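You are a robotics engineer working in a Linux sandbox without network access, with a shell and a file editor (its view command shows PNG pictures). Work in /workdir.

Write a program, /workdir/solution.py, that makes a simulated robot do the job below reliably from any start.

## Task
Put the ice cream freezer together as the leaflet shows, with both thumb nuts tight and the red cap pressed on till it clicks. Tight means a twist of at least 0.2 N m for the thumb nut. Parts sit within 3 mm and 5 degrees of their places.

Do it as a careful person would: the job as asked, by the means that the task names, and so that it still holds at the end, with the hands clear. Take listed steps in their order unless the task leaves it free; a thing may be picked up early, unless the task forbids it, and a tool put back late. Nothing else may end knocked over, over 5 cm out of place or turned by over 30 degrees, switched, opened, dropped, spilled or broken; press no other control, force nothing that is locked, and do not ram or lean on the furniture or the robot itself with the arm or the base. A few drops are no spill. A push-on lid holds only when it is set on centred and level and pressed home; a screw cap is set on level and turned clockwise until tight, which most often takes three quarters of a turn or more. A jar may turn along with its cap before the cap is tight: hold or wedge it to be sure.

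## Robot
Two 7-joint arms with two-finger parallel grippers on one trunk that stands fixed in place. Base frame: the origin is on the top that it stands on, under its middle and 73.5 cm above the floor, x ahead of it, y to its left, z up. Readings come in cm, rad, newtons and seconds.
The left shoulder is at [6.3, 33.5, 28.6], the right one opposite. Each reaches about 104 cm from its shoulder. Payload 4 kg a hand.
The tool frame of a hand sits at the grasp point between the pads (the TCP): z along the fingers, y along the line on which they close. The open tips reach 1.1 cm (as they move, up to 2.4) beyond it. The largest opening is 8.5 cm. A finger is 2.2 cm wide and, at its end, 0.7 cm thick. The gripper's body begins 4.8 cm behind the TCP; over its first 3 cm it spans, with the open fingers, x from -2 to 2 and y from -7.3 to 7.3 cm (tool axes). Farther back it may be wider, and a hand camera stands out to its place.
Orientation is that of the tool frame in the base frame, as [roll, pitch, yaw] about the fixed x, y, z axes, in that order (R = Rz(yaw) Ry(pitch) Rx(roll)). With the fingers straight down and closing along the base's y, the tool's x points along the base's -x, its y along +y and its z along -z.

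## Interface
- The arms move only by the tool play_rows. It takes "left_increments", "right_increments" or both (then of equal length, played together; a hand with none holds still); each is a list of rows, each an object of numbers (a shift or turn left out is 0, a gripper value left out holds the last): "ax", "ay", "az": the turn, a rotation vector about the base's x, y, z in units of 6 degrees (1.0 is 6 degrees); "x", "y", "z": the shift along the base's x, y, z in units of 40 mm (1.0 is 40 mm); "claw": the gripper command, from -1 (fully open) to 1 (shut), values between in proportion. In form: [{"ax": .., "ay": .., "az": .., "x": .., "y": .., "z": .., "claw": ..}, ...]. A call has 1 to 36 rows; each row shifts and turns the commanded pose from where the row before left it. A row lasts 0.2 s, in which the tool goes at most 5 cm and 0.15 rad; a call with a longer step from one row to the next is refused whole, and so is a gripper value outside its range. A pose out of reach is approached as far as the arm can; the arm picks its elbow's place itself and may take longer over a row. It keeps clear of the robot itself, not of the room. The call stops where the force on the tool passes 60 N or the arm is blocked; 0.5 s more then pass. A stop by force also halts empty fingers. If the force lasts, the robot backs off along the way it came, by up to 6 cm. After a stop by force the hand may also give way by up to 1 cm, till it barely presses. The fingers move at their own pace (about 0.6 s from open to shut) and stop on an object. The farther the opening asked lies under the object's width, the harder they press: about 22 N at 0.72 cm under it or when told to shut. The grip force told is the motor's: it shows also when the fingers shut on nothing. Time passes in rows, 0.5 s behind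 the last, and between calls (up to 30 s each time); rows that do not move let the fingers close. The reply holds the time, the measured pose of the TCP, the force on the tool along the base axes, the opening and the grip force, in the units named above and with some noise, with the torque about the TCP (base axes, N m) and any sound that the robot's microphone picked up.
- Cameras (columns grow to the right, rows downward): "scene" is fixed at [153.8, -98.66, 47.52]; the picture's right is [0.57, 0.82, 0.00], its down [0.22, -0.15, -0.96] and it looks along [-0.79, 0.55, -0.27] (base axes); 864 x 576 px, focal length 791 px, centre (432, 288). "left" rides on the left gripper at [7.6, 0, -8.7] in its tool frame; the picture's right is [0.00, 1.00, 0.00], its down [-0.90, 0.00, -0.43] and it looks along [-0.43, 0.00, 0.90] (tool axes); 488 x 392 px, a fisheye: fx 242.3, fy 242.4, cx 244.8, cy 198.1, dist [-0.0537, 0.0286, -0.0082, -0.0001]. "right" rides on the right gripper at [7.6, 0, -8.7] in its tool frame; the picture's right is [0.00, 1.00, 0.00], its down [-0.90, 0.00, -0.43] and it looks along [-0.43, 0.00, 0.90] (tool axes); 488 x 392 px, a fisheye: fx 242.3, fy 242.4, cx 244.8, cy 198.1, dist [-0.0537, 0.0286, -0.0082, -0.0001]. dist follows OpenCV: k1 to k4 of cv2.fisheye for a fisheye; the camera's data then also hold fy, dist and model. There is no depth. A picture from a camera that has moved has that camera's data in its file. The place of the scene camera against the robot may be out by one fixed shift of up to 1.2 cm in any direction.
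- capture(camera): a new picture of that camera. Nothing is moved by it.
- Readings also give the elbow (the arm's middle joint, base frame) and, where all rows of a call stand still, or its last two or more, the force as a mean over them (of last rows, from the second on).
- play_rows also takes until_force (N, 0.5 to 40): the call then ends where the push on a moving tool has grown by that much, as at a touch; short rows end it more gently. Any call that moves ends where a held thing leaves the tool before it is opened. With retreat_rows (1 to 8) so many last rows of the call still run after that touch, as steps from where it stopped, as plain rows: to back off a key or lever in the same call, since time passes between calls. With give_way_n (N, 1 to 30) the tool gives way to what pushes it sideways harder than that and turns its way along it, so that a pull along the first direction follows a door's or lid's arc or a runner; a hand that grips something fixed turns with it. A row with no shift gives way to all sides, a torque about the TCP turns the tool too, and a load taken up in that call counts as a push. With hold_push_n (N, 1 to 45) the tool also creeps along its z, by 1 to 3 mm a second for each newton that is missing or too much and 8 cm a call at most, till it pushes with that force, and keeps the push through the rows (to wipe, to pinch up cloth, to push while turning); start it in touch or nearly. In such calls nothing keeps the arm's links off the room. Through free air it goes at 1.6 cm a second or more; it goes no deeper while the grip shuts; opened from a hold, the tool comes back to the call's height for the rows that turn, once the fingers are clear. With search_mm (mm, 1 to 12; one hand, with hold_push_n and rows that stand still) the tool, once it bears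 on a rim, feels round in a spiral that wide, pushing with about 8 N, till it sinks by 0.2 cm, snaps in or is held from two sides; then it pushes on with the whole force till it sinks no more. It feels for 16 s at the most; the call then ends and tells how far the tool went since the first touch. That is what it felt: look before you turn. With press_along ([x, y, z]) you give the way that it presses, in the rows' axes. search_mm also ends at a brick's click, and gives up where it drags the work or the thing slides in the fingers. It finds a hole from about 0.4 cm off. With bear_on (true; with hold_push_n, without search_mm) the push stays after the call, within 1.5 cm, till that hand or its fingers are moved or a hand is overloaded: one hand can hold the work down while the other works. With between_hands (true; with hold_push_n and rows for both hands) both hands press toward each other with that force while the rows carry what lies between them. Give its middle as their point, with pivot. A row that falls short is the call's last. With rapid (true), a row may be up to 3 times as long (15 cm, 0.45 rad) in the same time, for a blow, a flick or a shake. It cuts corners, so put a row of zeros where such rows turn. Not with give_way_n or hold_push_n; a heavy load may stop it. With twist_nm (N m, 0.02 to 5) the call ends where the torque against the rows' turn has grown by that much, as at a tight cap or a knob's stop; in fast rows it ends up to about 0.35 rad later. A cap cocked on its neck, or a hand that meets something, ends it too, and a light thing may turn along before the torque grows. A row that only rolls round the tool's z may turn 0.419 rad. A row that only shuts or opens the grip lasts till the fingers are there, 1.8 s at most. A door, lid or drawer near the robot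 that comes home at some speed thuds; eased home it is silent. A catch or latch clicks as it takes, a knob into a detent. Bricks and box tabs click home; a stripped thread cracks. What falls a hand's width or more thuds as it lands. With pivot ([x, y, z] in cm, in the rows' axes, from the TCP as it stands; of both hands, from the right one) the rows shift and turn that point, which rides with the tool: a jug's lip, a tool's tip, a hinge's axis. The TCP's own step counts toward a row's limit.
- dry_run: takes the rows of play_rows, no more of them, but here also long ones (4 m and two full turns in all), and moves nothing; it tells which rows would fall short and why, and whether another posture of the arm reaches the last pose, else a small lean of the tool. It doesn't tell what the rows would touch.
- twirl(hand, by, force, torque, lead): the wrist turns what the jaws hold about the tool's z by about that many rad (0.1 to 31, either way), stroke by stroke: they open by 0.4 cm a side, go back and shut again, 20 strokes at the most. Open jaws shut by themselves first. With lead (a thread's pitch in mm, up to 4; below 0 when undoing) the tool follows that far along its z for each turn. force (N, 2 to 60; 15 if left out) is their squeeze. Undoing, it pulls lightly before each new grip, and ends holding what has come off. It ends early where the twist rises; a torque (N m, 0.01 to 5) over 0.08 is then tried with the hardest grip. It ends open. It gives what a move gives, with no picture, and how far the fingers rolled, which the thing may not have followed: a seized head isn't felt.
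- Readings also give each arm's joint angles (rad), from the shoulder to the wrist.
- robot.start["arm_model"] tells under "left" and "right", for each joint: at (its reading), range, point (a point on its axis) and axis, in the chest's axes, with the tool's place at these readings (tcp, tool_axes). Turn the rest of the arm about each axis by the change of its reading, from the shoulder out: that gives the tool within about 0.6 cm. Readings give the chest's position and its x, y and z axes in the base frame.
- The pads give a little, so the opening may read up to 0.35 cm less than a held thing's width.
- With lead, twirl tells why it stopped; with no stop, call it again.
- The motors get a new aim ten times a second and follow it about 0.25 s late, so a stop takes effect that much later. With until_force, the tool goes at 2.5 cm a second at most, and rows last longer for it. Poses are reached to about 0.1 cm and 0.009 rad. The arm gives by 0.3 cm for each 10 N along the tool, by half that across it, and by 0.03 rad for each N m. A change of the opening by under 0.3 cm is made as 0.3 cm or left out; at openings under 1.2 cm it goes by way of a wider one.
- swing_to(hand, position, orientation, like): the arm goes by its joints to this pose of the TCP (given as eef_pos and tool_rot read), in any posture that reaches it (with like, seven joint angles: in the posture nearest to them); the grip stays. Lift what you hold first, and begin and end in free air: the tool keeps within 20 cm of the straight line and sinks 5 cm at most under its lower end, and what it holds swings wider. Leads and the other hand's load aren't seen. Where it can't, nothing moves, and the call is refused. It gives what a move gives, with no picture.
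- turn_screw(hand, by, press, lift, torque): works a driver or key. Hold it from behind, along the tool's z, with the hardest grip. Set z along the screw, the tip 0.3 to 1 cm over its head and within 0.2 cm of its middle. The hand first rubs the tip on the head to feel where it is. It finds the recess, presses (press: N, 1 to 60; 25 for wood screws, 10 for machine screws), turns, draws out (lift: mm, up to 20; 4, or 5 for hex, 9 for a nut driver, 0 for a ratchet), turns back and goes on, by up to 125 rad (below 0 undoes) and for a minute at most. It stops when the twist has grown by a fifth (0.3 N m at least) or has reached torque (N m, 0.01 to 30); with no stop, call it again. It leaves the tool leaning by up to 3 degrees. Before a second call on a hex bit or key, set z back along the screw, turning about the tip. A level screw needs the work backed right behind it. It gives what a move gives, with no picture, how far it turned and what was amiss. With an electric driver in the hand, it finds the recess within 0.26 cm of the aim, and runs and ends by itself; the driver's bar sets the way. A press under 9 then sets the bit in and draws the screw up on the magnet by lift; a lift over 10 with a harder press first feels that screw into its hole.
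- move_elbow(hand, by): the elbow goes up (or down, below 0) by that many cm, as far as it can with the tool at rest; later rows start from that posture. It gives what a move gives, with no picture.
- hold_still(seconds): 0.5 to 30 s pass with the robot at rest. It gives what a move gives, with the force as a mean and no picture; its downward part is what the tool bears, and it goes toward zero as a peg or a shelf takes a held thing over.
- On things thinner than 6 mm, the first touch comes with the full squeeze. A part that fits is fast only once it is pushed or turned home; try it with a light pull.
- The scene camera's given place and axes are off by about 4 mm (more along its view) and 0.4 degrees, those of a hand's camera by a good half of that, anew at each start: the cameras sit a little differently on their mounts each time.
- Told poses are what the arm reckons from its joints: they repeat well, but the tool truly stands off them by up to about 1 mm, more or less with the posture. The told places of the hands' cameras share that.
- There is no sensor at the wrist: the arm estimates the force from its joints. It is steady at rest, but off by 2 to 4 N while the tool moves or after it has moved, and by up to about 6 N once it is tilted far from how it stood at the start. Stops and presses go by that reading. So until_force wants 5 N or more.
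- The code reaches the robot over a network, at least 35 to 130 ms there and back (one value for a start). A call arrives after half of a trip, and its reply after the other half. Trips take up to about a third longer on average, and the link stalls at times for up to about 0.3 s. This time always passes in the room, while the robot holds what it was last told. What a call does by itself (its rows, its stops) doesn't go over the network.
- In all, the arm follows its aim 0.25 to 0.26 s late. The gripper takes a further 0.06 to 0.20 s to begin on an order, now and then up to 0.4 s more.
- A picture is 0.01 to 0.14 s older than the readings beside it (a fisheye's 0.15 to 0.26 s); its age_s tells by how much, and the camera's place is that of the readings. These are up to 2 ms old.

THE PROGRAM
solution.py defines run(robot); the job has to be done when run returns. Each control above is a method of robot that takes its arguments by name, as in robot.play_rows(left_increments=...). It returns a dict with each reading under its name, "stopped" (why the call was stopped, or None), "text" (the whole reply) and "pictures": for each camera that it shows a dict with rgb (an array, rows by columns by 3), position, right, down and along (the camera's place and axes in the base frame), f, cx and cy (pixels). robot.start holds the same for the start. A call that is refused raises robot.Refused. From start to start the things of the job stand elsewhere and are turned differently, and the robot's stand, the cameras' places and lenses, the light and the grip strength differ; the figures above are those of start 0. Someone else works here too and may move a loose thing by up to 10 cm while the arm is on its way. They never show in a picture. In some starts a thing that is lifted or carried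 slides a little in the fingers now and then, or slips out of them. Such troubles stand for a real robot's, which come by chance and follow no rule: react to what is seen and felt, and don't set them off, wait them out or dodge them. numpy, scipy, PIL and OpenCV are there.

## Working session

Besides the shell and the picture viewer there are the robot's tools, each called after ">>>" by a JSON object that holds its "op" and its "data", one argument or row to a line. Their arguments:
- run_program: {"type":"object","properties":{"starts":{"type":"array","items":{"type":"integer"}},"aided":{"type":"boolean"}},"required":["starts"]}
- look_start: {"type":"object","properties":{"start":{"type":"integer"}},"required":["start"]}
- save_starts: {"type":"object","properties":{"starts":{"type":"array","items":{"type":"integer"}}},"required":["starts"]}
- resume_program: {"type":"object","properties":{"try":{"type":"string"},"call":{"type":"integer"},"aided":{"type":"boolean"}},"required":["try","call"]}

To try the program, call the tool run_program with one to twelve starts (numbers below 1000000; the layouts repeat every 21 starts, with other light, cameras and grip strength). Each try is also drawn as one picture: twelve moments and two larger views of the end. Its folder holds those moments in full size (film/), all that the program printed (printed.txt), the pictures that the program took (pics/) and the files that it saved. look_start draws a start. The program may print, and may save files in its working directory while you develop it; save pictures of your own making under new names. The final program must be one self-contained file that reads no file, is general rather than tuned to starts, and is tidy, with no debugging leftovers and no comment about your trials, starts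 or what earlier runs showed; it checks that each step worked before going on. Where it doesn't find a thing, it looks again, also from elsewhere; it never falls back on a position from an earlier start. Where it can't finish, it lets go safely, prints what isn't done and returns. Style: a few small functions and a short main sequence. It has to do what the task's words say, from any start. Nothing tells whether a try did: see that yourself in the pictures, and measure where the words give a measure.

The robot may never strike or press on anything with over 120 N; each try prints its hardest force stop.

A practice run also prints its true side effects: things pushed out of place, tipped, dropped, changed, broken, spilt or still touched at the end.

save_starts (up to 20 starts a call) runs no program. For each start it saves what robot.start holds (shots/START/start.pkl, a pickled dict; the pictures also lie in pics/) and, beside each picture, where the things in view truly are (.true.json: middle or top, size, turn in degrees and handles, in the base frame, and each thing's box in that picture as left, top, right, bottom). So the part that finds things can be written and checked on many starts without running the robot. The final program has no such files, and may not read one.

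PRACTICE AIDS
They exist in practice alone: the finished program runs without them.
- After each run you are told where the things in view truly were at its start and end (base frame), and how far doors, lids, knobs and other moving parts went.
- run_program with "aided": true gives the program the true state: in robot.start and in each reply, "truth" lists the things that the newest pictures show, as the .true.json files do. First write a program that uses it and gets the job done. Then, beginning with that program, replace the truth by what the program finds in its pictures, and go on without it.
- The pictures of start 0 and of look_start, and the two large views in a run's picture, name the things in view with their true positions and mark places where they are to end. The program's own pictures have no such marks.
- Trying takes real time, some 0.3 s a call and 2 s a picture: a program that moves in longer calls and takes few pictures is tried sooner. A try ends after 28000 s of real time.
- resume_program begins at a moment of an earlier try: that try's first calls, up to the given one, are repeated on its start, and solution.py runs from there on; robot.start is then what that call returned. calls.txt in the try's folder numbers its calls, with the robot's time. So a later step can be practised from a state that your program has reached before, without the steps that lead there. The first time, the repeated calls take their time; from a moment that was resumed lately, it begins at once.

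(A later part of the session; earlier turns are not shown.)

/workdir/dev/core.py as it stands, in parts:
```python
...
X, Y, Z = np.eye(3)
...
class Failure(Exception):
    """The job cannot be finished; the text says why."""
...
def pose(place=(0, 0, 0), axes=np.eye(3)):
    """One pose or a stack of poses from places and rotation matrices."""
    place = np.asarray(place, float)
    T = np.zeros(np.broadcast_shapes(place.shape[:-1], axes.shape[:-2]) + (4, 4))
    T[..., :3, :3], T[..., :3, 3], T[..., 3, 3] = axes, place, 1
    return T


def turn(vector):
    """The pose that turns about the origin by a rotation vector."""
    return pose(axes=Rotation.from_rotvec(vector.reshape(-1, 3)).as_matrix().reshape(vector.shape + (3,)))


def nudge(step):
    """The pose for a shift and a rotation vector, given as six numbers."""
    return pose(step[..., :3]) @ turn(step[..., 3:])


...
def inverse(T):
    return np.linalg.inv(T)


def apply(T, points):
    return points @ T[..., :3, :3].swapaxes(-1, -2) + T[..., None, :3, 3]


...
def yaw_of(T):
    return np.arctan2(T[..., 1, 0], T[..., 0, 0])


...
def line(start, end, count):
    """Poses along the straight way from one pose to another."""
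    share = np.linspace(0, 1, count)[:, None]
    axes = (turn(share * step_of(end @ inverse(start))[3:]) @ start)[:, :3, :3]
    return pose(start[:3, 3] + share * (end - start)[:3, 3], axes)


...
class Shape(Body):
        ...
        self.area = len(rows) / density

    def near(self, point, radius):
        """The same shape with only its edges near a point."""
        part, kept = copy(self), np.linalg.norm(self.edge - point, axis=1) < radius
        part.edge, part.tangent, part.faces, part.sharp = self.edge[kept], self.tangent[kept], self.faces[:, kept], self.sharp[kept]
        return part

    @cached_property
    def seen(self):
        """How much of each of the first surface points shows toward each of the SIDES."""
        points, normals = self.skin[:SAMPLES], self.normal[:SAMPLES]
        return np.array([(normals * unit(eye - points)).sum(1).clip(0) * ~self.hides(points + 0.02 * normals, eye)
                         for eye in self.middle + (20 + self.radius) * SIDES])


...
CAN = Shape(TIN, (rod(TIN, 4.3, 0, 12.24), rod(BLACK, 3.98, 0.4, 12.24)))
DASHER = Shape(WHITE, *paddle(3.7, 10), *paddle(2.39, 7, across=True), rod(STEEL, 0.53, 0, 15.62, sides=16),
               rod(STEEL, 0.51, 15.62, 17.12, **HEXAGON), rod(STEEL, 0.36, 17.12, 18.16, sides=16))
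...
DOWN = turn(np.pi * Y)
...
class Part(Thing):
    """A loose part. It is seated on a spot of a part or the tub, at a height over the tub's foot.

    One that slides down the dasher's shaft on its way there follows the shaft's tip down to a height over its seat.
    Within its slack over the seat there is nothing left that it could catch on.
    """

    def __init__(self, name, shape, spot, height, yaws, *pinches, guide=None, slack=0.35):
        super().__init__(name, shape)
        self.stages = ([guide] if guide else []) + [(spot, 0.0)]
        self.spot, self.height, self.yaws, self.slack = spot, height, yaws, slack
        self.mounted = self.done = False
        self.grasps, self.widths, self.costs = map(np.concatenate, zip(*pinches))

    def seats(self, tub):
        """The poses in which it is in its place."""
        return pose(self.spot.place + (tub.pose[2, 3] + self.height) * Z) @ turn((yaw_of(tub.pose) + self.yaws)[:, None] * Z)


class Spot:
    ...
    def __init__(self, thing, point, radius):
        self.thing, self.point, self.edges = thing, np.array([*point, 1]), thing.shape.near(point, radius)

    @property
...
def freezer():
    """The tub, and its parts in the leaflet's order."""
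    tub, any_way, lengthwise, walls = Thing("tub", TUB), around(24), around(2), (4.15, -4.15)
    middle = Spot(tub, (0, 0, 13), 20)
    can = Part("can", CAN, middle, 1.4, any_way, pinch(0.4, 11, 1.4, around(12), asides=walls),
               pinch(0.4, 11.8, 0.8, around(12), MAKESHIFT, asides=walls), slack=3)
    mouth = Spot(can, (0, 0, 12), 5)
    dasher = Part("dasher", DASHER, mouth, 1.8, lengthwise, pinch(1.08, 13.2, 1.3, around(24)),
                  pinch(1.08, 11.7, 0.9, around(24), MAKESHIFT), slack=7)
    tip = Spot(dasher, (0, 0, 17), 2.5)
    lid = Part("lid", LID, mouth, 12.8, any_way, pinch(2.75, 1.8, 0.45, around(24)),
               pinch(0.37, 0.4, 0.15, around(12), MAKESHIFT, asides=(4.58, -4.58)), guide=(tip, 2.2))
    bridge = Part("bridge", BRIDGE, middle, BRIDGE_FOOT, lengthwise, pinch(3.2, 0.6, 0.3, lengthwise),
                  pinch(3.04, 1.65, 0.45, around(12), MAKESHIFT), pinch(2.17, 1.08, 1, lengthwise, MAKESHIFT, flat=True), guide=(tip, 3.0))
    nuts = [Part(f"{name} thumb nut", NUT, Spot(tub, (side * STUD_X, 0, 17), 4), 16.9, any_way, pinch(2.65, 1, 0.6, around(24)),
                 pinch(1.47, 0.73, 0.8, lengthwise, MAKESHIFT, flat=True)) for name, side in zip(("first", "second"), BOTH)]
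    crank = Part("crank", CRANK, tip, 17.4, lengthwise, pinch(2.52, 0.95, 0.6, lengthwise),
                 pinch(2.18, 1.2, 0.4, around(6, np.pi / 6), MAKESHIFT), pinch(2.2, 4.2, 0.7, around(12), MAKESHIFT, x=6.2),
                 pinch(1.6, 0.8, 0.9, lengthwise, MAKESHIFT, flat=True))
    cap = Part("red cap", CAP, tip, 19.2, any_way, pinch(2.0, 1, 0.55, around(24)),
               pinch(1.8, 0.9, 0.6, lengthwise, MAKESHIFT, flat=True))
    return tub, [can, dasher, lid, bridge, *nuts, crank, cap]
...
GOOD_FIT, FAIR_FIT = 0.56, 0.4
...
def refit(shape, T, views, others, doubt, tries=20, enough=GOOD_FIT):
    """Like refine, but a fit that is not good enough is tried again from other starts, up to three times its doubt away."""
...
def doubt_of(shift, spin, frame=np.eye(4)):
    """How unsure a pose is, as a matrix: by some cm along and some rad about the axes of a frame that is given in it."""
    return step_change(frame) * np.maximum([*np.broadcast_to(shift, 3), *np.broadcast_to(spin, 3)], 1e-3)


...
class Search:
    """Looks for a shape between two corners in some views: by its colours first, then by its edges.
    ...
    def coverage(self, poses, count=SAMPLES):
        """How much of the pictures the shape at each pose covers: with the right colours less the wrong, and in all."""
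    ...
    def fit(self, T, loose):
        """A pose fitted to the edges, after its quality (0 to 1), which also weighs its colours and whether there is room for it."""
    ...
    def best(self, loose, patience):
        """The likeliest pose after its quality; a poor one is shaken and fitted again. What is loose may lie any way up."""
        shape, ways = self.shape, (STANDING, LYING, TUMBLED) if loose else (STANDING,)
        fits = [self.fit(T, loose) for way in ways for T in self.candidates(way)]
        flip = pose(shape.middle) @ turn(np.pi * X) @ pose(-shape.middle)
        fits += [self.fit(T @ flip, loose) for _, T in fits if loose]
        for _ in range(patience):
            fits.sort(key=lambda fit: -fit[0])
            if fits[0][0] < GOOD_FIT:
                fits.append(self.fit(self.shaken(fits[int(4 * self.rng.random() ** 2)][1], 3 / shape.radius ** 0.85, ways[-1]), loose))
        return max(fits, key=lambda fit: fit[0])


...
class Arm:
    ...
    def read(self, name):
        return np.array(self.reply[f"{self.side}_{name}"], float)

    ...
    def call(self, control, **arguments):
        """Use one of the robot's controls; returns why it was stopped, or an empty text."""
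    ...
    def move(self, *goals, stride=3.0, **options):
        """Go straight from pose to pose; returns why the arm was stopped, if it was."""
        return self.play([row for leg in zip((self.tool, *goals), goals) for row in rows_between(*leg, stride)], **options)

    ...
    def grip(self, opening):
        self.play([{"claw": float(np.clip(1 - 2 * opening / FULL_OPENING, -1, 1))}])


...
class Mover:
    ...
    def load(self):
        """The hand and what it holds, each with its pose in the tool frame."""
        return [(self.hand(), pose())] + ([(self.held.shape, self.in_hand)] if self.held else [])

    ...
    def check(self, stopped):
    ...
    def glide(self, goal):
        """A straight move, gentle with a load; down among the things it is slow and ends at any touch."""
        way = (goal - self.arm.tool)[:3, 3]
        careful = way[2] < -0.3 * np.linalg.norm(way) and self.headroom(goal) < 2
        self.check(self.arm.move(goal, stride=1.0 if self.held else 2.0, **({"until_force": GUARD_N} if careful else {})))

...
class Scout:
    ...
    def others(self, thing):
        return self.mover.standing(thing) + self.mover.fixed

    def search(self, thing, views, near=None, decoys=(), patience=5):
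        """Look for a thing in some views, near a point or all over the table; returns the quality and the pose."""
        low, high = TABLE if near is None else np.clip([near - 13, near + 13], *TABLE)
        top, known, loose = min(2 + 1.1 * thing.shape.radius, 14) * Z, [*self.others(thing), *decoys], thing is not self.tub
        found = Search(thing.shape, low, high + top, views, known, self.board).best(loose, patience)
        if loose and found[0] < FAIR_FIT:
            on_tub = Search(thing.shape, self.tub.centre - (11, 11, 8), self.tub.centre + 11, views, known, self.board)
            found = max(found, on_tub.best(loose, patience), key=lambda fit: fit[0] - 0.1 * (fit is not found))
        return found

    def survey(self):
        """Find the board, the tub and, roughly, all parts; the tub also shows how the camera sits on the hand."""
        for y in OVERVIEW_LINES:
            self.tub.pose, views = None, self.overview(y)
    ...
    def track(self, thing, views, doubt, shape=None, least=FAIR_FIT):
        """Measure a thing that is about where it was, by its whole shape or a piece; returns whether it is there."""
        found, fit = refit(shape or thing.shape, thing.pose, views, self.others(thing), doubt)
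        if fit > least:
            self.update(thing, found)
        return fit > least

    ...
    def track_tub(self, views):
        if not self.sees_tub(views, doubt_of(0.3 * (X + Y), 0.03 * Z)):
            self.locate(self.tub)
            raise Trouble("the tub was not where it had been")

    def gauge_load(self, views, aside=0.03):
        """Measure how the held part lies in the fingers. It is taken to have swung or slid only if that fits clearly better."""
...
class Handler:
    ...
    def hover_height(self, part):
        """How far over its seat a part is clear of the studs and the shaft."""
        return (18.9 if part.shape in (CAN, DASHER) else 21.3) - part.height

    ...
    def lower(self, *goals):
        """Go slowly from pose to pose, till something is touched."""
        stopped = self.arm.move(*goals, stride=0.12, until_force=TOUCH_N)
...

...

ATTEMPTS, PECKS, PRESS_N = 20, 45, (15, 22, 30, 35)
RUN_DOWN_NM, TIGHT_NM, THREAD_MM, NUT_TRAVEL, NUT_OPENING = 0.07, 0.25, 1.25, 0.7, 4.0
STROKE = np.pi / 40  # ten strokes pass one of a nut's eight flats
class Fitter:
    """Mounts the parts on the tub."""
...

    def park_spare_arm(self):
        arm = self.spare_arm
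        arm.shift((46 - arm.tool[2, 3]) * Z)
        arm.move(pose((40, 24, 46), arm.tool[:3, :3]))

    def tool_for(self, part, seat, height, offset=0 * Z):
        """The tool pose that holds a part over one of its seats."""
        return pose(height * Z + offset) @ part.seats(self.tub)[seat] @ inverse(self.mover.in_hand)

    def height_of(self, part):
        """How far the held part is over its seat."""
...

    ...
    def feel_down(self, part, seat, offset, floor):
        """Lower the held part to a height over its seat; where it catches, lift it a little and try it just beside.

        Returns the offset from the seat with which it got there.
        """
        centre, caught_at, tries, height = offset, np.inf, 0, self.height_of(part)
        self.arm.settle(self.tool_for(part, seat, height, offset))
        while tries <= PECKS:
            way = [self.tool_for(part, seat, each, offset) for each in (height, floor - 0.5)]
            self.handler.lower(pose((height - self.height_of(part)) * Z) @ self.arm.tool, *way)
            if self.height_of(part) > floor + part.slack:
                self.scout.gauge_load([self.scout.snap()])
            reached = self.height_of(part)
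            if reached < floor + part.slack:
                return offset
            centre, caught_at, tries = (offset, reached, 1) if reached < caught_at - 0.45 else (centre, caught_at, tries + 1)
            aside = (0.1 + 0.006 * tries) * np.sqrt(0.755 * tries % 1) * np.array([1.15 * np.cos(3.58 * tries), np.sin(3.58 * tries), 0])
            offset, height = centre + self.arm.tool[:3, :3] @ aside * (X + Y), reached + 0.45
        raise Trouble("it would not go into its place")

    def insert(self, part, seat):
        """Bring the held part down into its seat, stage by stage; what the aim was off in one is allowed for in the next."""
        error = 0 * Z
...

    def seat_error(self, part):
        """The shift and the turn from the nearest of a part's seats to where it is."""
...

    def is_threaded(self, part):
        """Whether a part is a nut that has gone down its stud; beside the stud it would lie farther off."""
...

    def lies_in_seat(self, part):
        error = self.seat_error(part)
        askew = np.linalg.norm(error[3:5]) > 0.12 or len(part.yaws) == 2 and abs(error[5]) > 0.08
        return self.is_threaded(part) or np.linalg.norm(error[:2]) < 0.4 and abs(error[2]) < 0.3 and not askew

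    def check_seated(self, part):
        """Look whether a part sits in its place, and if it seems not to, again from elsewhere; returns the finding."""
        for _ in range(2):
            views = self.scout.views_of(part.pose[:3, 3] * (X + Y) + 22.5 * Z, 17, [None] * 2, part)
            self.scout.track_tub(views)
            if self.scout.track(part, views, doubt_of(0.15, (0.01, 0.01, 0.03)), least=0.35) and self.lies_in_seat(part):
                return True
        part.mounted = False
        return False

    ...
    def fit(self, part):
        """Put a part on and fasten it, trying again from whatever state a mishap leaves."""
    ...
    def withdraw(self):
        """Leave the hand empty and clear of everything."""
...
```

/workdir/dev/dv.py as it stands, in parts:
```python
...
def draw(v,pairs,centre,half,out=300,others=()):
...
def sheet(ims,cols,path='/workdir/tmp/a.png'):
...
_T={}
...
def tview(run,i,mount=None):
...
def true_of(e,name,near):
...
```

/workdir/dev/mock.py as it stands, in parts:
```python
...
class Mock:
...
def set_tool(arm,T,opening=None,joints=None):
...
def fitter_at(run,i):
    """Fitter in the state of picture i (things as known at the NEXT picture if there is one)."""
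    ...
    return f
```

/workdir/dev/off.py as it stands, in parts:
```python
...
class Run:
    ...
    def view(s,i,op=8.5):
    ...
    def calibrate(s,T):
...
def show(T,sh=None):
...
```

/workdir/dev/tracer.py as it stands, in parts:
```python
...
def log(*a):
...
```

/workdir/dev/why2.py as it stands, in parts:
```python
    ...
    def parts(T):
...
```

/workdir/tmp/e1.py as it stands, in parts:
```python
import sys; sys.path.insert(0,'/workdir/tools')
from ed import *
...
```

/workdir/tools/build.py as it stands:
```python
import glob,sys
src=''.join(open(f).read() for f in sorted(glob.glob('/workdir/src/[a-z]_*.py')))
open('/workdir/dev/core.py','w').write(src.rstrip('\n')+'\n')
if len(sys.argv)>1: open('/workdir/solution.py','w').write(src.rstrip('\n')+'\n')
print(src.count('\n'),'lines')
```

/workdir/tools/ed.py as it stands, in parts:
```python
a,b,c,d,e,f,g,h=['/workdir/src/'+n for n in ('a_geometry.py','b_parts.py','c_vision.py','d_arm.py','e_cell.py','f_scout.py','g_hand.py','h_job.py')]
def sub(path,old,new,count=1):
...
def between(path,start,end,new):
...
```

View /workdir/tmp/a.png

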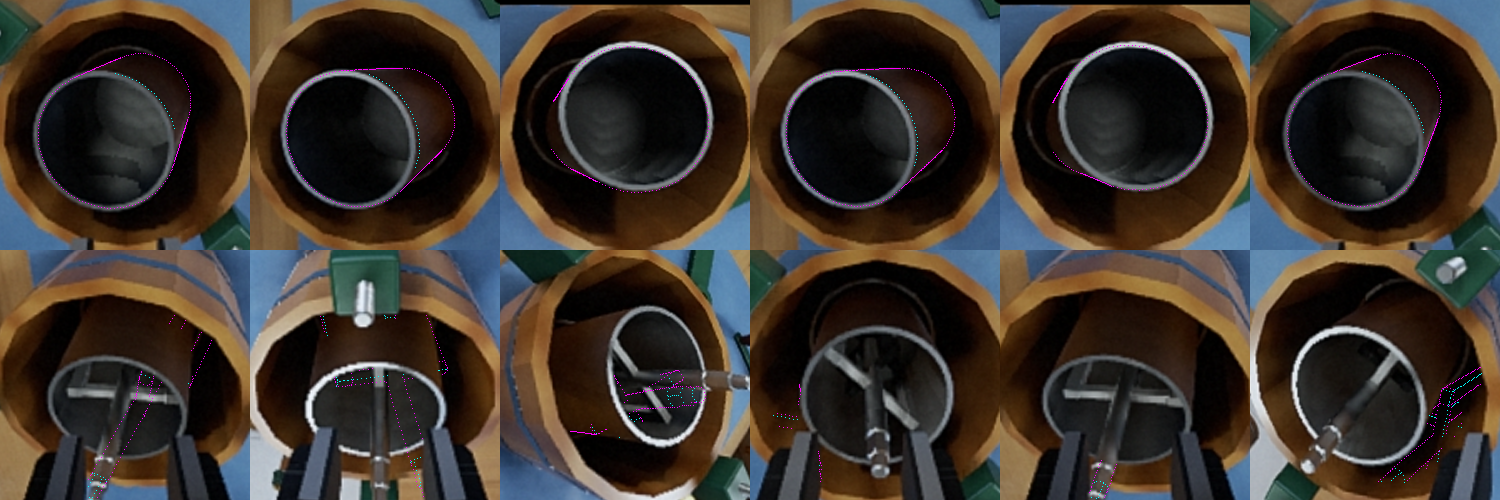

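```bash
cd /workdir && sed -n 76,95p runs/063_start117/calls.txt | tr '\n' ';'; cat > tmp/r117e.py <<'EOF'
import sys; sys.path.insert(0,'/workdir/dev')
from off import *
from mock import *
import core
R=Run('063_start117'); T,fit=R.calibrate(pose((47.6,-14.4,1.2))@turn(np.radians(92)*Z))
f=Fitter(Mock(117)); f.tub.pose=T; f.mover.board.pose=pose((48.7,-20.5,0))@turn(np.radians(1)*Z); can,dasher=f.parts[:2]
V=[R.view(i,2) for i in (115,118,122)]; can.pose=can.seats(f.tub)[0]
q,C=f.scout.search(can,V,can.centre,patience=60)
S=Search(CAN,f.tub.centre-(11,11,8),f.tub.centre+11,V,f.scout.others(can),f.mover.board)
flip=pose(CAN.middle)@turn(np.pi*X)@pose(-CAN.middle)
print(); print('found',q,show(C)); q,U=S.fit(C@flip,True); print('flipped',q,show(U),np.divide(*S.coverage(U[None]))); q,U=S.fit(U,True); print('again',q,show(U))
q,P=S.fit(can.pose,True); print('from seat',q,show(P))
ims=[draw(v,[(CAN,U)],apply(T,10*Z[None])[0],75,300,[f.tub]) for v in V]
print(R.ids[10:24])
V=[R.view(i) for i in (62,69,73)]
q,C=f.scout.search(can,V,np.array([29.7,-20.4,7.3])); print('on board',q,show(C))
print('tool at 80',show(R.view(80).tool@DOWN))
tool=R.view(87).tool; tool[2,3]-=3; print(show(tool@DOWN))
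f.mover.held=can; f.mover.in_hand=inverse(tool)@C; set_tool(f.arm,tool,0.3)
_r=core.refit
def rf(*a,**k):
    r=_r(*a,**k); print('      ',round(r[1],2),r[0][:3,3],np.degrees(r[0][:2,2])); return r
core.refit=rf
for ids,aside in (((87,),0.15),((95,98),0.03)):
    V=[R.view(i,0.3) for i in ids]; f.scout.gauge_load(V,aside); h=f.mover.in_hand; print(ids,h[:3,3],np.degrees(h[:2,2]))
    ims+=[draw(v,[(CAN,v.tool@h)],apply(v.tool@h,8*Z[None])[0],130,300) for v in [R.view(i,0.3) for i in ids]]
sheet(ims,3)
EOF
python tmp/r117e.py
```

```text
76 176.7 s play_rows;77 177.8 s hold_still;78 177.9 s capture;79 180.0 s play_rows;80 180.8 s play_rows;81 181.6 s play_rows;82 182.4 s play_rows;83 183.2 s play_rows;84 191.1 s play_rows;85 198.8 s play_rows;86 206.6 s play_rows;87 212.7 s play_rows;88 213.7 s play_rows;89 215.7 s play_rows;90 216.9 s play_rows;91 218.1 s hold_still;92 218.2 s capture;93 220.6 s play_rows;94 221.7 s hold_still;95 221.8 s capture;
found 0.5289521653188074 foot [ 46.56 -13.57  14.97] mid [ 46.56 -13.57  14.97] tilt 167.5 lean [ 9.54 -7.84] yaw 92.7
flipped 0.5571421229129654 foot [ 48.61 -15.3    2.98] mid [ 48.61 -15.3    2.98] tilt 12.9 lean [-9.57  8.5 ] yaw 89.6 [0.88]
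again 0.5817094483091655 foot [ 48.6  -15.31   2.98] mid [ 48.6  -15.31   2.98] tilt 13.0 lean [-9.47  8.8 ] yaw 88.2
from seat 0.2189236318459786 foot [ 47.46 -14.36   2.68] mid [ 47.46 -14.36   2.68] tilt 1.6 lean [-0.76  1.39] yaw 93.4
[52, 57, 62, 69, 73, 80, 87, 95, 98, 115, 118, 122, 125, 129]
on board 0.6516828417899078 foot [ 29.56 -20.4    1.14] mid [ 29.56 -20.4    1.14] tilt 0.3 lean [ 0.1  -0.26] yaw -40.4
tool at 80 foot [ 33.63 -20.28  20.21] mid [ 33.63 -20.28  20.21] tilt 0.3 lean [-0.27 -0.19] yaw -87.0
foot [ 33.76 -20.36  13.18] mid [ 33.76 -20.36  13.18] tilt 0.4 lean [ 0.17 -0.34] yaw -87.0
       0.32 [ 0.04 -3.99 12.06] [ 0.08 -0.16]
       0.34 [ 0.2  -3.93 12.09] [-0.9 -0.6]
       0.39 [ 0.19 -3.9  12.82] [-0.9  -0.85]
       0.65 [ 0.03 -3.9  13.89] [ 0.04 -0.75]
(87,) [ 0.03 -3.9  13.89] [ 0.04 -0.75]
       0.77 [ 0.06 -3.85 13.91] [-0.05 -0.98]
       0.77 [ 0.06 -3.84 13.91] [-0.07 -1.  ]
       0.78 [ 0.06 -3.83 13.88] [-0.03 -1.02]
       0.78 [ 0.06 -3.83 13.88] [-0.04 -1.01]
(95, 98) [ 0.06 -3.85 13.91] [-0.05 -0.98]
```

View /workdir/tmp/a.png

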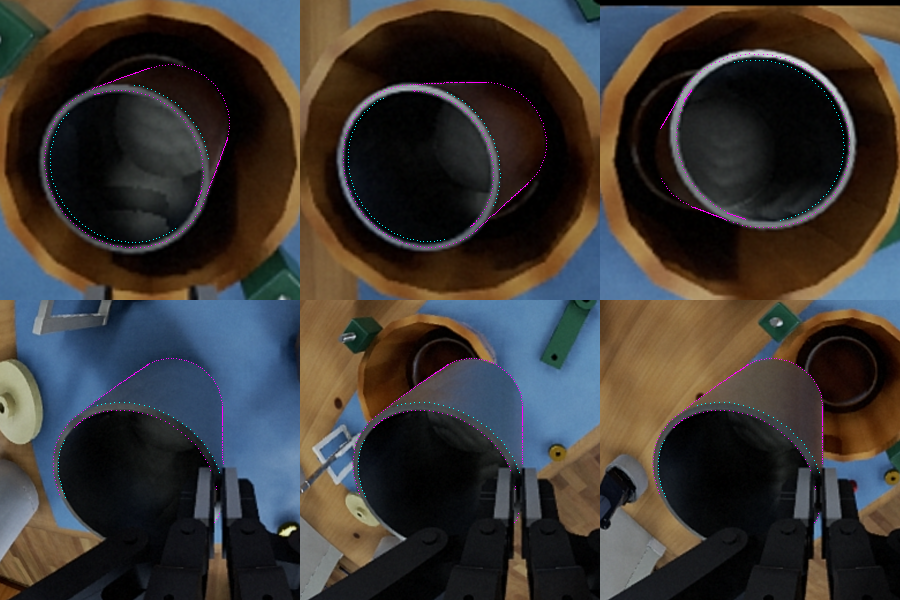

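```bash
cd /workdir && python - <<'EOF'
import re,glob,numpy as np,collections
rows=collections.defaultdict(list)
for f in sorted(glob.glob('runs/0[356][178]_*/log.txt')):
    L=open(f).read().splitlines(); caps=[]
    for a,b in zip(L,L[1:]):
        if 'check_seated' in b and ' track ' in a:
            m=re.search(r'track (\w+) fit ([\d.]+)/\d+ p\d+ (.*?) \[(.*?)\] tilt ([\d.]+)',a); o=re.search(r'check_seated (\w+) off seat \[(.*?)\]',b)
            if not m: continue
            off=np.array(o[2].split(),float); name=m[3].split()[-1]
            rows[name].append((float(m[2]),float(m[5]),np.hypot(*off[:2]),off[2],o[1]=='True'))
            if name=='cap':
                e=re.search(r'err \[(.*?)\]',a)
                if e: caps.append(round(float(m[4].split()[2])-float(e[1].split()[2]),2))
    if f[5:8] in('061','057'): print(f[5:16],caps,end='; ')
print()
for n,r in rows.items():
    r=np.array(r); ok=r[r[:,4]>0]
    print(n,len(r),'rejected',len(r)-len(ok),'share min/med %.2f %.2f'%(ok[:,0].min(),np.median(ok[:,0])),'tilt max %.1f'%ok[:,1].max(),'off max %.2f'%ok[:,2].max(),'z %.2f %.2f'%(ok[:,3].min(),ok[:,3].max()))
EOF
tail -32 runs/063_start116/calls.txt | awk '{printf "%s/%s/%s ",$1,$2,$4}'; grep -h "snap" runs/061_start9[0-3]/log.txt | cut -c1-150; grep -h -B3 -A12 "> press_home" runs/061_start90/log.txt | cut -c1-170
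```

```text
057_start66 [21.3, 21.2]; 057_start68 []; 057_start76 [21.3, 21.2]; 057_start78 [21.3, 21.2]; 057_start79 [21.3, 21.2]; 057_start80 [21.3, 21.3]; 057_start81 [21.3, 21.2]; 057_start82 [21.3, 21.2]; 057_start83 [21.3, 21.2]; 057_start84 [21.3, 21.2]; 057_start85 []; 057_start86 [21.3, 21.2]; 061_start68 [21.3, 21.2]; 061_start85 [21.3, 21.2]; 061_start87 [21.3, 21.2]; 061_start88 [21.3, 21.2]; 061_start89 [21.3, 21.2]; 061_start90 [21.3, 21.2]; 061_start91 [21.3, 21.2]; 061_start92 [21.3, 21.2]; 061_start93 [21.3, 21.2]; 061_start94 [21.3, 21.2]; 061_start95 [21.3, 21.2]; 061_start96 [21.3, 21.2]; 
can 36 rejected 0 share min/med 0.56 0.79 tilt max 1.2 off max 0.23 z -0.04 0.16
dasher 35 rejected 0 share min/med 0.39 0.51 tilt max 0.8 off max 0.28 z -0.22 0.17
lid 35 rejected 0 share min/med 0.65 0.77 tilt max 1.4 off max 0.15 z -0.09 0.15
bridge 35 rejected 0 share min/med 0.63 0.71 tilt max 0.5 off max 0.14 z -0.17 0.05
nut 150 rejected 1 share min/med 0.43 0.63 tilt max 2.2 off max 0.39 z -0.85 0.17
crank 34 rejected 0 share min/med 0.41 0.56 tilt max 3.4 off max 0.18 z -0.23 0.04
cap 68 rejected 0 share min/med 0.53 0.64 tilt max 2.1 off max 0.21 z -0.24 0.09
718/1748.9/hold_still 719/1748.9/capture 720/1757.5/play_rows 721/1761.9/play_rows 722/1764.9/play_rows 723/1766.2/play_rows 724/1767.3/hold_still 725/1767.3/capture 726/1769.3/play_rows 727/1770.3/hold_still 728/1770.4/capture 729/1774.3/play_rows 730/1775.0/play_rows 731/1775.8/play_rows 732/1776.6/play_rows 733/1777.4/play_rows 734/1782.9/play_rows 735/1784.0/play_rows 736/1786.0/play_rows 737/1787.2/play_rows 738/1788.2/hold_still 739/1788.2/capture 740/1792.0/play_rows 741/1792.8/move_elbow 742/1793.9/hold_still 743/1794.0/capture 744/1798.3/play_rows 745/1799.3/hold_still 746/1799.4/capture 747/1802.0/play_rows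 748/1803.0/hold_still 749/1803.1/capture [2139.7 1773 #961]       ~ play_rows ['heard: snap'] stopped in row 18 (right hand): the force on the tool changed by as much as was asked; the comman
[1861.4 1653 #950]       ~ play_rows ['heard: snap'] stopped in row 18 (right hand): the force on the tool changed by as much as was asked; the comman
[1845.5 1582 #754]       ~ play_rows ['heard: snap'] stopped in row 19 (right hand): the force on the tool changed by as much as was asked; the comman
[1718.2 1544 #765]       ~ play_rows ['heard: snap'] stopped in row 18 (right hand): the force on the tool changed by as much as was asked; the comman
[2121.1 1763 #949]   sees_tub True fit 0.80/1 p164 tub [ 49.89 -16.31   9.96] tilt 0.6 yaw -11.6 | err [-0.01 -0.01 -0.04] true tilt 0 yaw -11.0
[2121.1 1763 #949]   track True fit 0.65/1 p164 red cap [ 49.76 -16.17  21.27] tilt 0.3 yaw 63.4 | err [-0.04  0.03 -0.03] true tilt 0 yaw 110.0
[2121.1 1763 #949]   check_seated True off seat [-0.02  0.05 -0.04] off tub [-0.12  0.23]
[2121.1 1763 #949]   > press_home red cap
[2136.5 1769 #956]    lower short [ 0.05  0.04 -0.05] F [-2.2 -0.1  1.3]
[2139.7 1773 #961]       ~ play_rows ['heard: snap'] stopped in row 18 (right hand): the force on the tool changed by as much as was asked; the commanded pose now 
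[2152.8 1778 #968]    sees_tub True fit 0.75/1 p166 tub [ 49.89 -16.35   9.96] tilt 0.6 yaw -11.5 | err [-0.01 -0.05 -0.04] true tilt 0 yaw -11.0
[2152.8 1778 #968]    track True fit 0.59/1 p166 red cap [ 49.8  -16.2   21.17] tilt 0.5 yaw 63.6 | err [-0.   -0.1  -0.03] true tilt 0 yaw 110.0
[2152.8 1778 #968]    check_seated True off seat [ 0.03  0.06 -0.13] off tub [-0.07  0.24]
[2152.8 1778 #968]  > get_clear
[2152.8 1778 #968]  end
```

```bash
cd /workdir && cat tools/ed.py && python - <<'EOF'
import json,glob,os,numpy as np
for r in sorted(glob.glob('runs/06[23]_start*')):
    fs=sorted(glob.glob(r+'/pics/*_right.json'),key=lambda f:int(os.path.basename(f).split('_')[0]))
    P=[json.load(open(f)) for f in fs]; ids=[int(os.path.basename(f).split('_')[0]) for f in fs]
    out=[];k=0
    while k<len(P):
        j=k
        while j+1<len(P) and np.linalg.norm(np.subtract(P[j+1]['position'],P[j]['position']))<1.3 and np.dot(P[j+1]['right'],P[j]['right'])>0.999 and ids[j+1]-ids[j]<=5: j+=1
        if j-k>=2: out.append(f"{ids[k]}:{j-k+1}x z{P[k]['position'][2]:.0f}")
        k=j+1
    print(r[5:],' '.join(out))
EOF
```

```text
a,b,c,d,e,f,g,h=['/workdir/src/'+n for n in ('a_geometry.py','b_parts.py','c_vision.py','d_arm.py','e_cell.py','f_scout.py','g_hand.py','h_job.py')]
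def sub(path,old,new,count=1):
    s=open(path).read()
    assert old in s,(path,old[:70])
    open(path,'w').write(s.replace(old,new,count))
def between(path,start,end,new):
    s=open(path).read(); i=s.index(start); j=s.index(end,i) if end else len(s)
    open(path,'w').write(s[:i]+new+s[j:])
062_start100 390:8x z30 459:6x z30
062_start101 328:7x z31
062_start102 237:4x z28 307:7x z30 524:6x z32
062_start103 
062_start104 
062_start105 331:20x z30
062_start106 
062_start107 262:4x z30 367:9x z30
062_start108 476:3x z30
062_start97 237:5x z28 373:3x z30 806:27x z33 889:19x z33 1145:3x z33
062_start98 222:4x z30 336:5x z30
062_start99 222:6x z28 299:5x z31 363:4x z30 520:3x z31
063_start109 
063_start110 392:8x z31 1040:46x z33 1281:7x z32
063_start111 259:6x z31 341:3x z30 589:6x z31
063_start112 
063_start113 365:3x z30 422:9x z30
063_start114 929:8x z33
063_start115 354:12x z31 638:6x z30
063_start116 235:4x z28 339:12x z30
063_start117 174:46x z38 374:25x z37
063_start118 327:5x z30
063_start119 333:10x z30
063_start120 324:3x z32
```

```bash
cd /workdir && cat > tools/w1.py <<'EOF'
import sys; sys.path.insert(0,'/workdir/tools')
from ed import *
between(a,'    def near(self, point, radius):','    @cached_property','''    def piece(self, kept):
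        """The same shape with only some of its edge points."""
        piece = copy(self)
        piece.edge, piece.tangent, piece.faces, piece.sharp = self.edge[kept], self.tangent[kept], self.faces[:, kept], self.sharp[kept]
        return piece

''')
sub(b,"    Within its slack over the seat there is nothing left that it could catch on.\n","    One that is sunk in the can shows only from that height up, and has nothing to catch on over that much of its way.\n")
sub(b,"guide=None, slack=0.35):","guide=None, sunk=0.0):")
sub(b,"        self.spot, self.height, self.yaws, self.slack = spot, height, yaws, slack\n",
"        self.spot, self.height, self.yaws, self.sunk = spot, height, yaws, sunk\n        self.showing = shape.piece(shape.edge[:, 2] > sunk - 0.01)\n")
sub(b,"        self.thing, self.point, self.edges = thing, np.array([*point, 1]), thing.shape.near(point, radius)\n",
"        self.thing, self.point = thing, np.array([*point, 1])\n        self.edges = thing.shape.piece(np.linalg.norm(thing.shape.edge - point, axis=1) < radius)\n")
sub(b,"MAKESHIFT, asides=walls), slack=3)","MAKESHIFT, asides=walls))")
sub(b,"MAKESHIFT), slack=7)","MAKESHIFT), sunk=7.5)")
sub(c,"""        return max(fits, key=lambda fit: fit[0])
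""","""        best = max(fits, key=lambda fit: fit[0])
        return max(best, self.fit(best[1] @ flip, loose), key=lambda fit: fit[0]) if loose else best
""")
sub(f,"""            found = max(found, on_tub.best(loose, patience), key=lambda fit: fit[0] - 0.1 * (fit is not found))
        return found
""","""            found = max(found, on_tub.best(loose, patience), key=lambda fit: fit[0] - 0.1 * (fit is not found))
        if loose and found[0] < FAIR_FIT and thing.sunk:  # down in the can its colours hardly show, so the edges must tell
            in_can, fit = refit(thing.showing, thing.seats(self.tub)[0], views, known, doubt_of(0.15 * (X + Y), 0.5 * Z), tries=40)
            found = (fit, in_can) if fit > FAIR_FIT else found
        return found
""")
sub(h,"ATTEMPTS, PECKS, PRESS_N = 20, 45, (15, 22, 30, 35)\n","PARKING = (40, 24, 46)\nATTEMPTS, PECKS, PRESS_N = 20, 45, (15, 22, 30, 35)\n")
between(h,'    def park_spare_arm(self):','    def tool_for','''    def park_spare_arm(self):
        """Take the left hand up and away from the board; by its joints, if it does not get there in a straight line."""
        arm = self.spare_arm
        arm.move(pose(PARKING, DOWN[:3, :3]))
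        if not np.allclose(arm.read("eef_pos"), PARKING, atol=3):
            arm.call("swing_to", hand=arm.side, position=list(PARKING), orientation=[np.pi, 0, np.pi])
        if not np.allclose(arm.read("eef_pos"), PARKING, atol=3):
            raise Failure("the left hand could not be taken out of the way")

''')
sub(h,"""        centre, caught_at, tries, height = offset, np.inf, 0, self.height_of(part)
""","""        centre, caught_at, tries, height = offset, np.inf, 0, self.height_of(part)
        low_enough = floor + max(part.sunk, 0.35)
""")
sub(h,"> floor + part.slack:","> low_enough:")
sub(h,"< floor + part.slack:","< low_enough:")
between(h,'    def lies_in_seat(self, part):','    def check_seated','''    def lies_in_seat(self, part):
        """Whether a part is down at its seat's height, with its foot and its top over the seat, and is not askew."""
        error = self.seat_error(part)
        ends = apply(nudge(error), np.outer((0, 2 * part.shape.middle[2]), Z))
        askew = np.linalg.norm(error[3:5]) > 0.12 or len(part.yaws) == 2 and abs(error[5]) > 0.08
        return self.is_threaded(part) or np.hypot(*ends.T[:2]).max() < 0.7 and abs(error[2]) < 0.3 and not askew

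''')
sub(h,"""            if self.scout.track(part, views, doubt_of(0.15, (0.01, 0.01, 0.03)), least=0.35) and self.lies_in_seat(part):
""","""            seen = self.scout.track(part, views, doubt_of(0.15, (0.01, 0.01, 0.03)), part.showing)
            if seen and self.lies_in_seat(part):
""")
EOF
python tools/w1.py && python tools/build.py && grep -n "\.near(\|slack" src/*.py dev/*.py | grep -v core.py; cat > tmp/dcheck.py <<'EOF'
import sys; sys.path.insert(0,'/workdir/dev')
from mock import *
import re,os
np.set_printoptions(precision=2)
for run in sorted(os.listdir('runs')):
    if run[:3] not in('057','061') : continue
    L=open(f'runs/{run}/log.txt').read().splitlines()
    def at(name): return [int(re.search(r' p(\d+) ',a)[1]) for a,b in zip(L,L[1:]) if 'check_seated' in b and re.search(r'track \w+ fit \S+ p\d+ '+name+' ',a)]
    ds,cs=at('dasher'),at('can')
    if not ds: continue
    i=ds[-1]; f=fitter_at(run,i); V=[tview(run,i-1),tview(run,i)]; d=f.by['dasher']; f.scout.track_tub(V); known=f.scout.others(d)
    old=refit(DASHER,d.pose,V,known,doubt_of(0.15,(0.01,0.01,0.03))); new=refit(d.showing,d.pose,V,known,doubt_of(0.15,(0.01,0.01,0.03)))
    d.pose=new[0]; e=f.seat_error(d); t=true_of(V[1].e,'dasher',d.centre)
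    far=refit(d.showing,d.seats(f.tub)[0]@turn(1.0*Z),V,known,doubt_of(0.15*(X+Y),0.5*Z),tries=40)
    E=[tview(run,cs[-1]-1),tview(run,cs[-1])]
    empty=refit(d.showing,d.seats(f.tub)[0],E,known,doubt_of(0.15*(X+Y),0.5*Z),tries=40)
    print(run,f'old {old[1]:.2f} new {new[1]:.2f} err',d.centre-t['centre'],'seat',e*[1,1,1,57,57,57],f.lies_in_seat(d),f'turned {far[1]:.2f} {np.degrees(yaw_of(inverse(new[0])@far[0])):.0f} empty {empty[1]:.2f}',flush=True)
    import dv; dv._T.clear()
EOF
python tmp/dcheck.py
```

```text
1549 lines
057_start66 old 0.56 new 0.63 err [-0.05 -0.16 -0.09] seat [ 0.08 -0.02 -0.07 -0.04 -0.05 -0.36] True turned 0.62 -179 empty 0.10
057_start68 old 0.59 new 0.72 err [ 0.08  0.13 -0.09] seat [-0.25  0.12 -0.06  0.22  0.48 -0.21] True turned 0.74 -0 empty 0.12
057_start76 old 0.54 new 0.66 err [ 0.03 -0.03  0.02] seat [-0.02 -0.02  0.04 -0.06 -0.04 -0.19] True turned 0.66 -0 empty 0.07
057_start78 old 0.42 new 0.61 err [ 0.06 -0.02  0.13] seat [-0.    0.05  0.15  0.09 -0.23 -1.03] True turned 0.60 -179 empty 0.06
057_start79 old 0.60 new 0.70 err [-0.1   0.03 -0.05] seat [-0.14 -0.01 -0.03 -0.07 -0.1   0.73] True turned 0.59 180 empty 0.12
057_start80 old 0.53 new 0.72 err [ 0.04 -0.05 -0.06] seat [-0.24  0.05 -0.04 -0.01  0.22 -0.78] True turned 0.71 180 empty 0.06
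057_start81 old 0.61 new 0.67 err [ 0.11 -0.11 -0.24] seat [-0.04 -0.12 -0.22 -0.51  0.05 -0.36] True turned 0.61 -0 empty 0.08
057_start82 old 0.49 new 0.65 err [-0.01 -0.12 -0.01] seat [ 0.09  0.03  0.01 -0.06 -0.2   0.21] True turned 0.65 180 empty 0.06
057_start83 old 0.41 new 0.52 err [-0.02  0.   -0.12] seat [-0.09 -0.26 -0.1  -0.08  0.21  0.33] True turned 0.50 0 empty 0.10
057_start84 old 0.45 new 0.58 err [-0.02 -0.02 -0.09] seat [ 0.02  0.15 -0.07  0.31 -0.04  0.62] True turned 0.57 -180 empty 0.08
057_start86 old 0.51 new 0.60 err [-0.05 -0.09 -0.23] seat [-0.12 -0.33 -0.21 -0.71  0.13  0.38] True turned 0.63 -180 empty 0.13
061_start68 old 0.67 new 0.69 err [-0.02  0.11  0.02] seat [-0.04 -0.01  0.04 -0.15 -0.13  0.63] True turned 0.64 180 empty 0.10
061_start85 old 0.51 new 0.66 err [ 0.02 -0.07 -0.1 ] seat [-0.12  0.01 -0.08  0.05  0.07  0.66] True turned 0.64 -179 empty 0.08
061_start87 old 0.42 new 0.57 err [ 0.04  0.09 -0.05] seat [-0.21 -0.04 -0.03  0.1   0.16 -0.11] True turned 0.58 -180 empty 0.08
061_start88 old 0.57 new 0.69 err [-0.05 -0.08 -0.05] seat [ 0.02 -0.05 -0.03 -0.27 -0.07 -0.21] True turned 0.67 180 empty 0.08
061_start89 old 0.57 new 0.71 err [-0.01 -0.03 -0.16] seat [ 0.09 -0.24 -0.14 -0.38 -0.08  0.38] True turned 0.69 180 empty 0.08
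061_start90 old 0.61 new 0.67 err [-0.05 -0.03 -0.12] seat [ 0.15  0.04 -0.1   0.22 -0.2  -0.12] True turned 0.66 180 empty 0.09
061_start91 old 0.49 new 0.58 err [ 0.03  0.02 -0.11] seat [ 0.08 -0.   -0.09 -0.06  0.02  0.64] True turned 0.56 180 empty 0.07
061_start92 old 0.59 new 0.64 err [ 0.04  0.07 -0.19] seat [-0.02 -0.04 -0.17 -0.12 -0.11  0.22] True turned 0.60 -0 empty 0.07
061_start93 old 0.50 new 0.61 err [ 0.01 -0.07 -0.16] seat [-0.13  0.19 -0.13  0.68  0.3   0.32] True turned 0.59 -180 empty 0.08
061_start94 old 0.58 new 0.68 err [ 0.08 -0.05 -0.14] seat [-0.01  0.19 -0.12 -0.36 -0.15 -0.02] True turned 0.65 180 empty 0.10
061_start95 old 0.45 new 0.57 err [ 0.03 -0.09 -0.09] seat [-0.14  0.1  -0.07 -0.13  0.72  0.28] True turned 0.56 -180 empty 0.06
061_start96 old 0.46 new 0.61 err [-0.03 -0.06 -0.03] seat [ 0.06  0.15 -0.02  0.11 -0.05 -0.56] True turned 0.63 -0 empty 0.05
```

```bash
cd /workdir && python - <<'EOF'
import sys; sys.path.insert(0,'/workdir/tools')
from ed import *
sub(h,"doubt_of(0.15, (0.01, 0.01, 0.03)), part.showing)","doubt_of(0.15, (0.01, 0.01, 0.03)), part.showing, least=0.35)")
EOF
python tools/build.py && cat > dev/pfault.py <<'EOF'
"""Spoils the first placements of can and dasher on purpose."""
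import tracer,core
from core import *
def main(robot):
    rng=np.random.default_rng(int(abs(robot.start['right_eef_pos'][1])*100)); count={}
    insert=Fitter.insert
    def spoiled(self,part,seat):
        n=count[part.name]=count.get(part.name,0)+1; way=turn(rng.uniform(0,7)*Z)[:3,0]
        if part.name=='can' and n==1:
            tracer.log('FAULT can released on the ring')
            self.mover.glide(self.tool_for(part,seat,self.handler.hover_height(part)))
            self.mover.glide(self.tool_for(part,seat,4,0.6*way)); self.handler.lower(self.tool_for(part,seat,-0.5,0.6*way)); return
        if part.name=='can' and n==2:
            tracer.log('FAULT can aimed beside')
            self.mover.glide(self.tool_for(part,seat,self.handler.hover_height(part)))
            self.feel_down(part,seat,0.35*way,0); return
        if part.name=='dasher' and n==1:
            tracer.log('FAULT dasher dropped in, turned')
            self.mover.glide(self.tool_for(part,seat,self.handler.hover_height(part)))
            self.arm.move(self.arm.tool@turn(0.4*Z)); start=self.arm.tool
            self.handler.lower(pose(-12*Z)@start); self.arm.grip(2.5); self.arm.move(start); self.arm.grip(0); self.mover.check('')
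        insert(self,part,seat)
    Fitter.insert=spoiled
    f=Fitter(robot); f.park_spare_arm(); print('left at',f.spare_arm.tool[:3,3].round(1),f.spare_arm.read('joint angles'))
    f.scout.survey()
    try:
        for p in f.parts[:2]: f.fit(p)
        print('both in',count)
    except Failure as e: print('FAILED',e)
    f.withdraw()
def run(robot): tracer.run(robot,main)
EOF
echo "import sys; sys.path.insert(0,'/workdir/dev')
from pfault import run" > solution.py
```

```text
1549 lines
```

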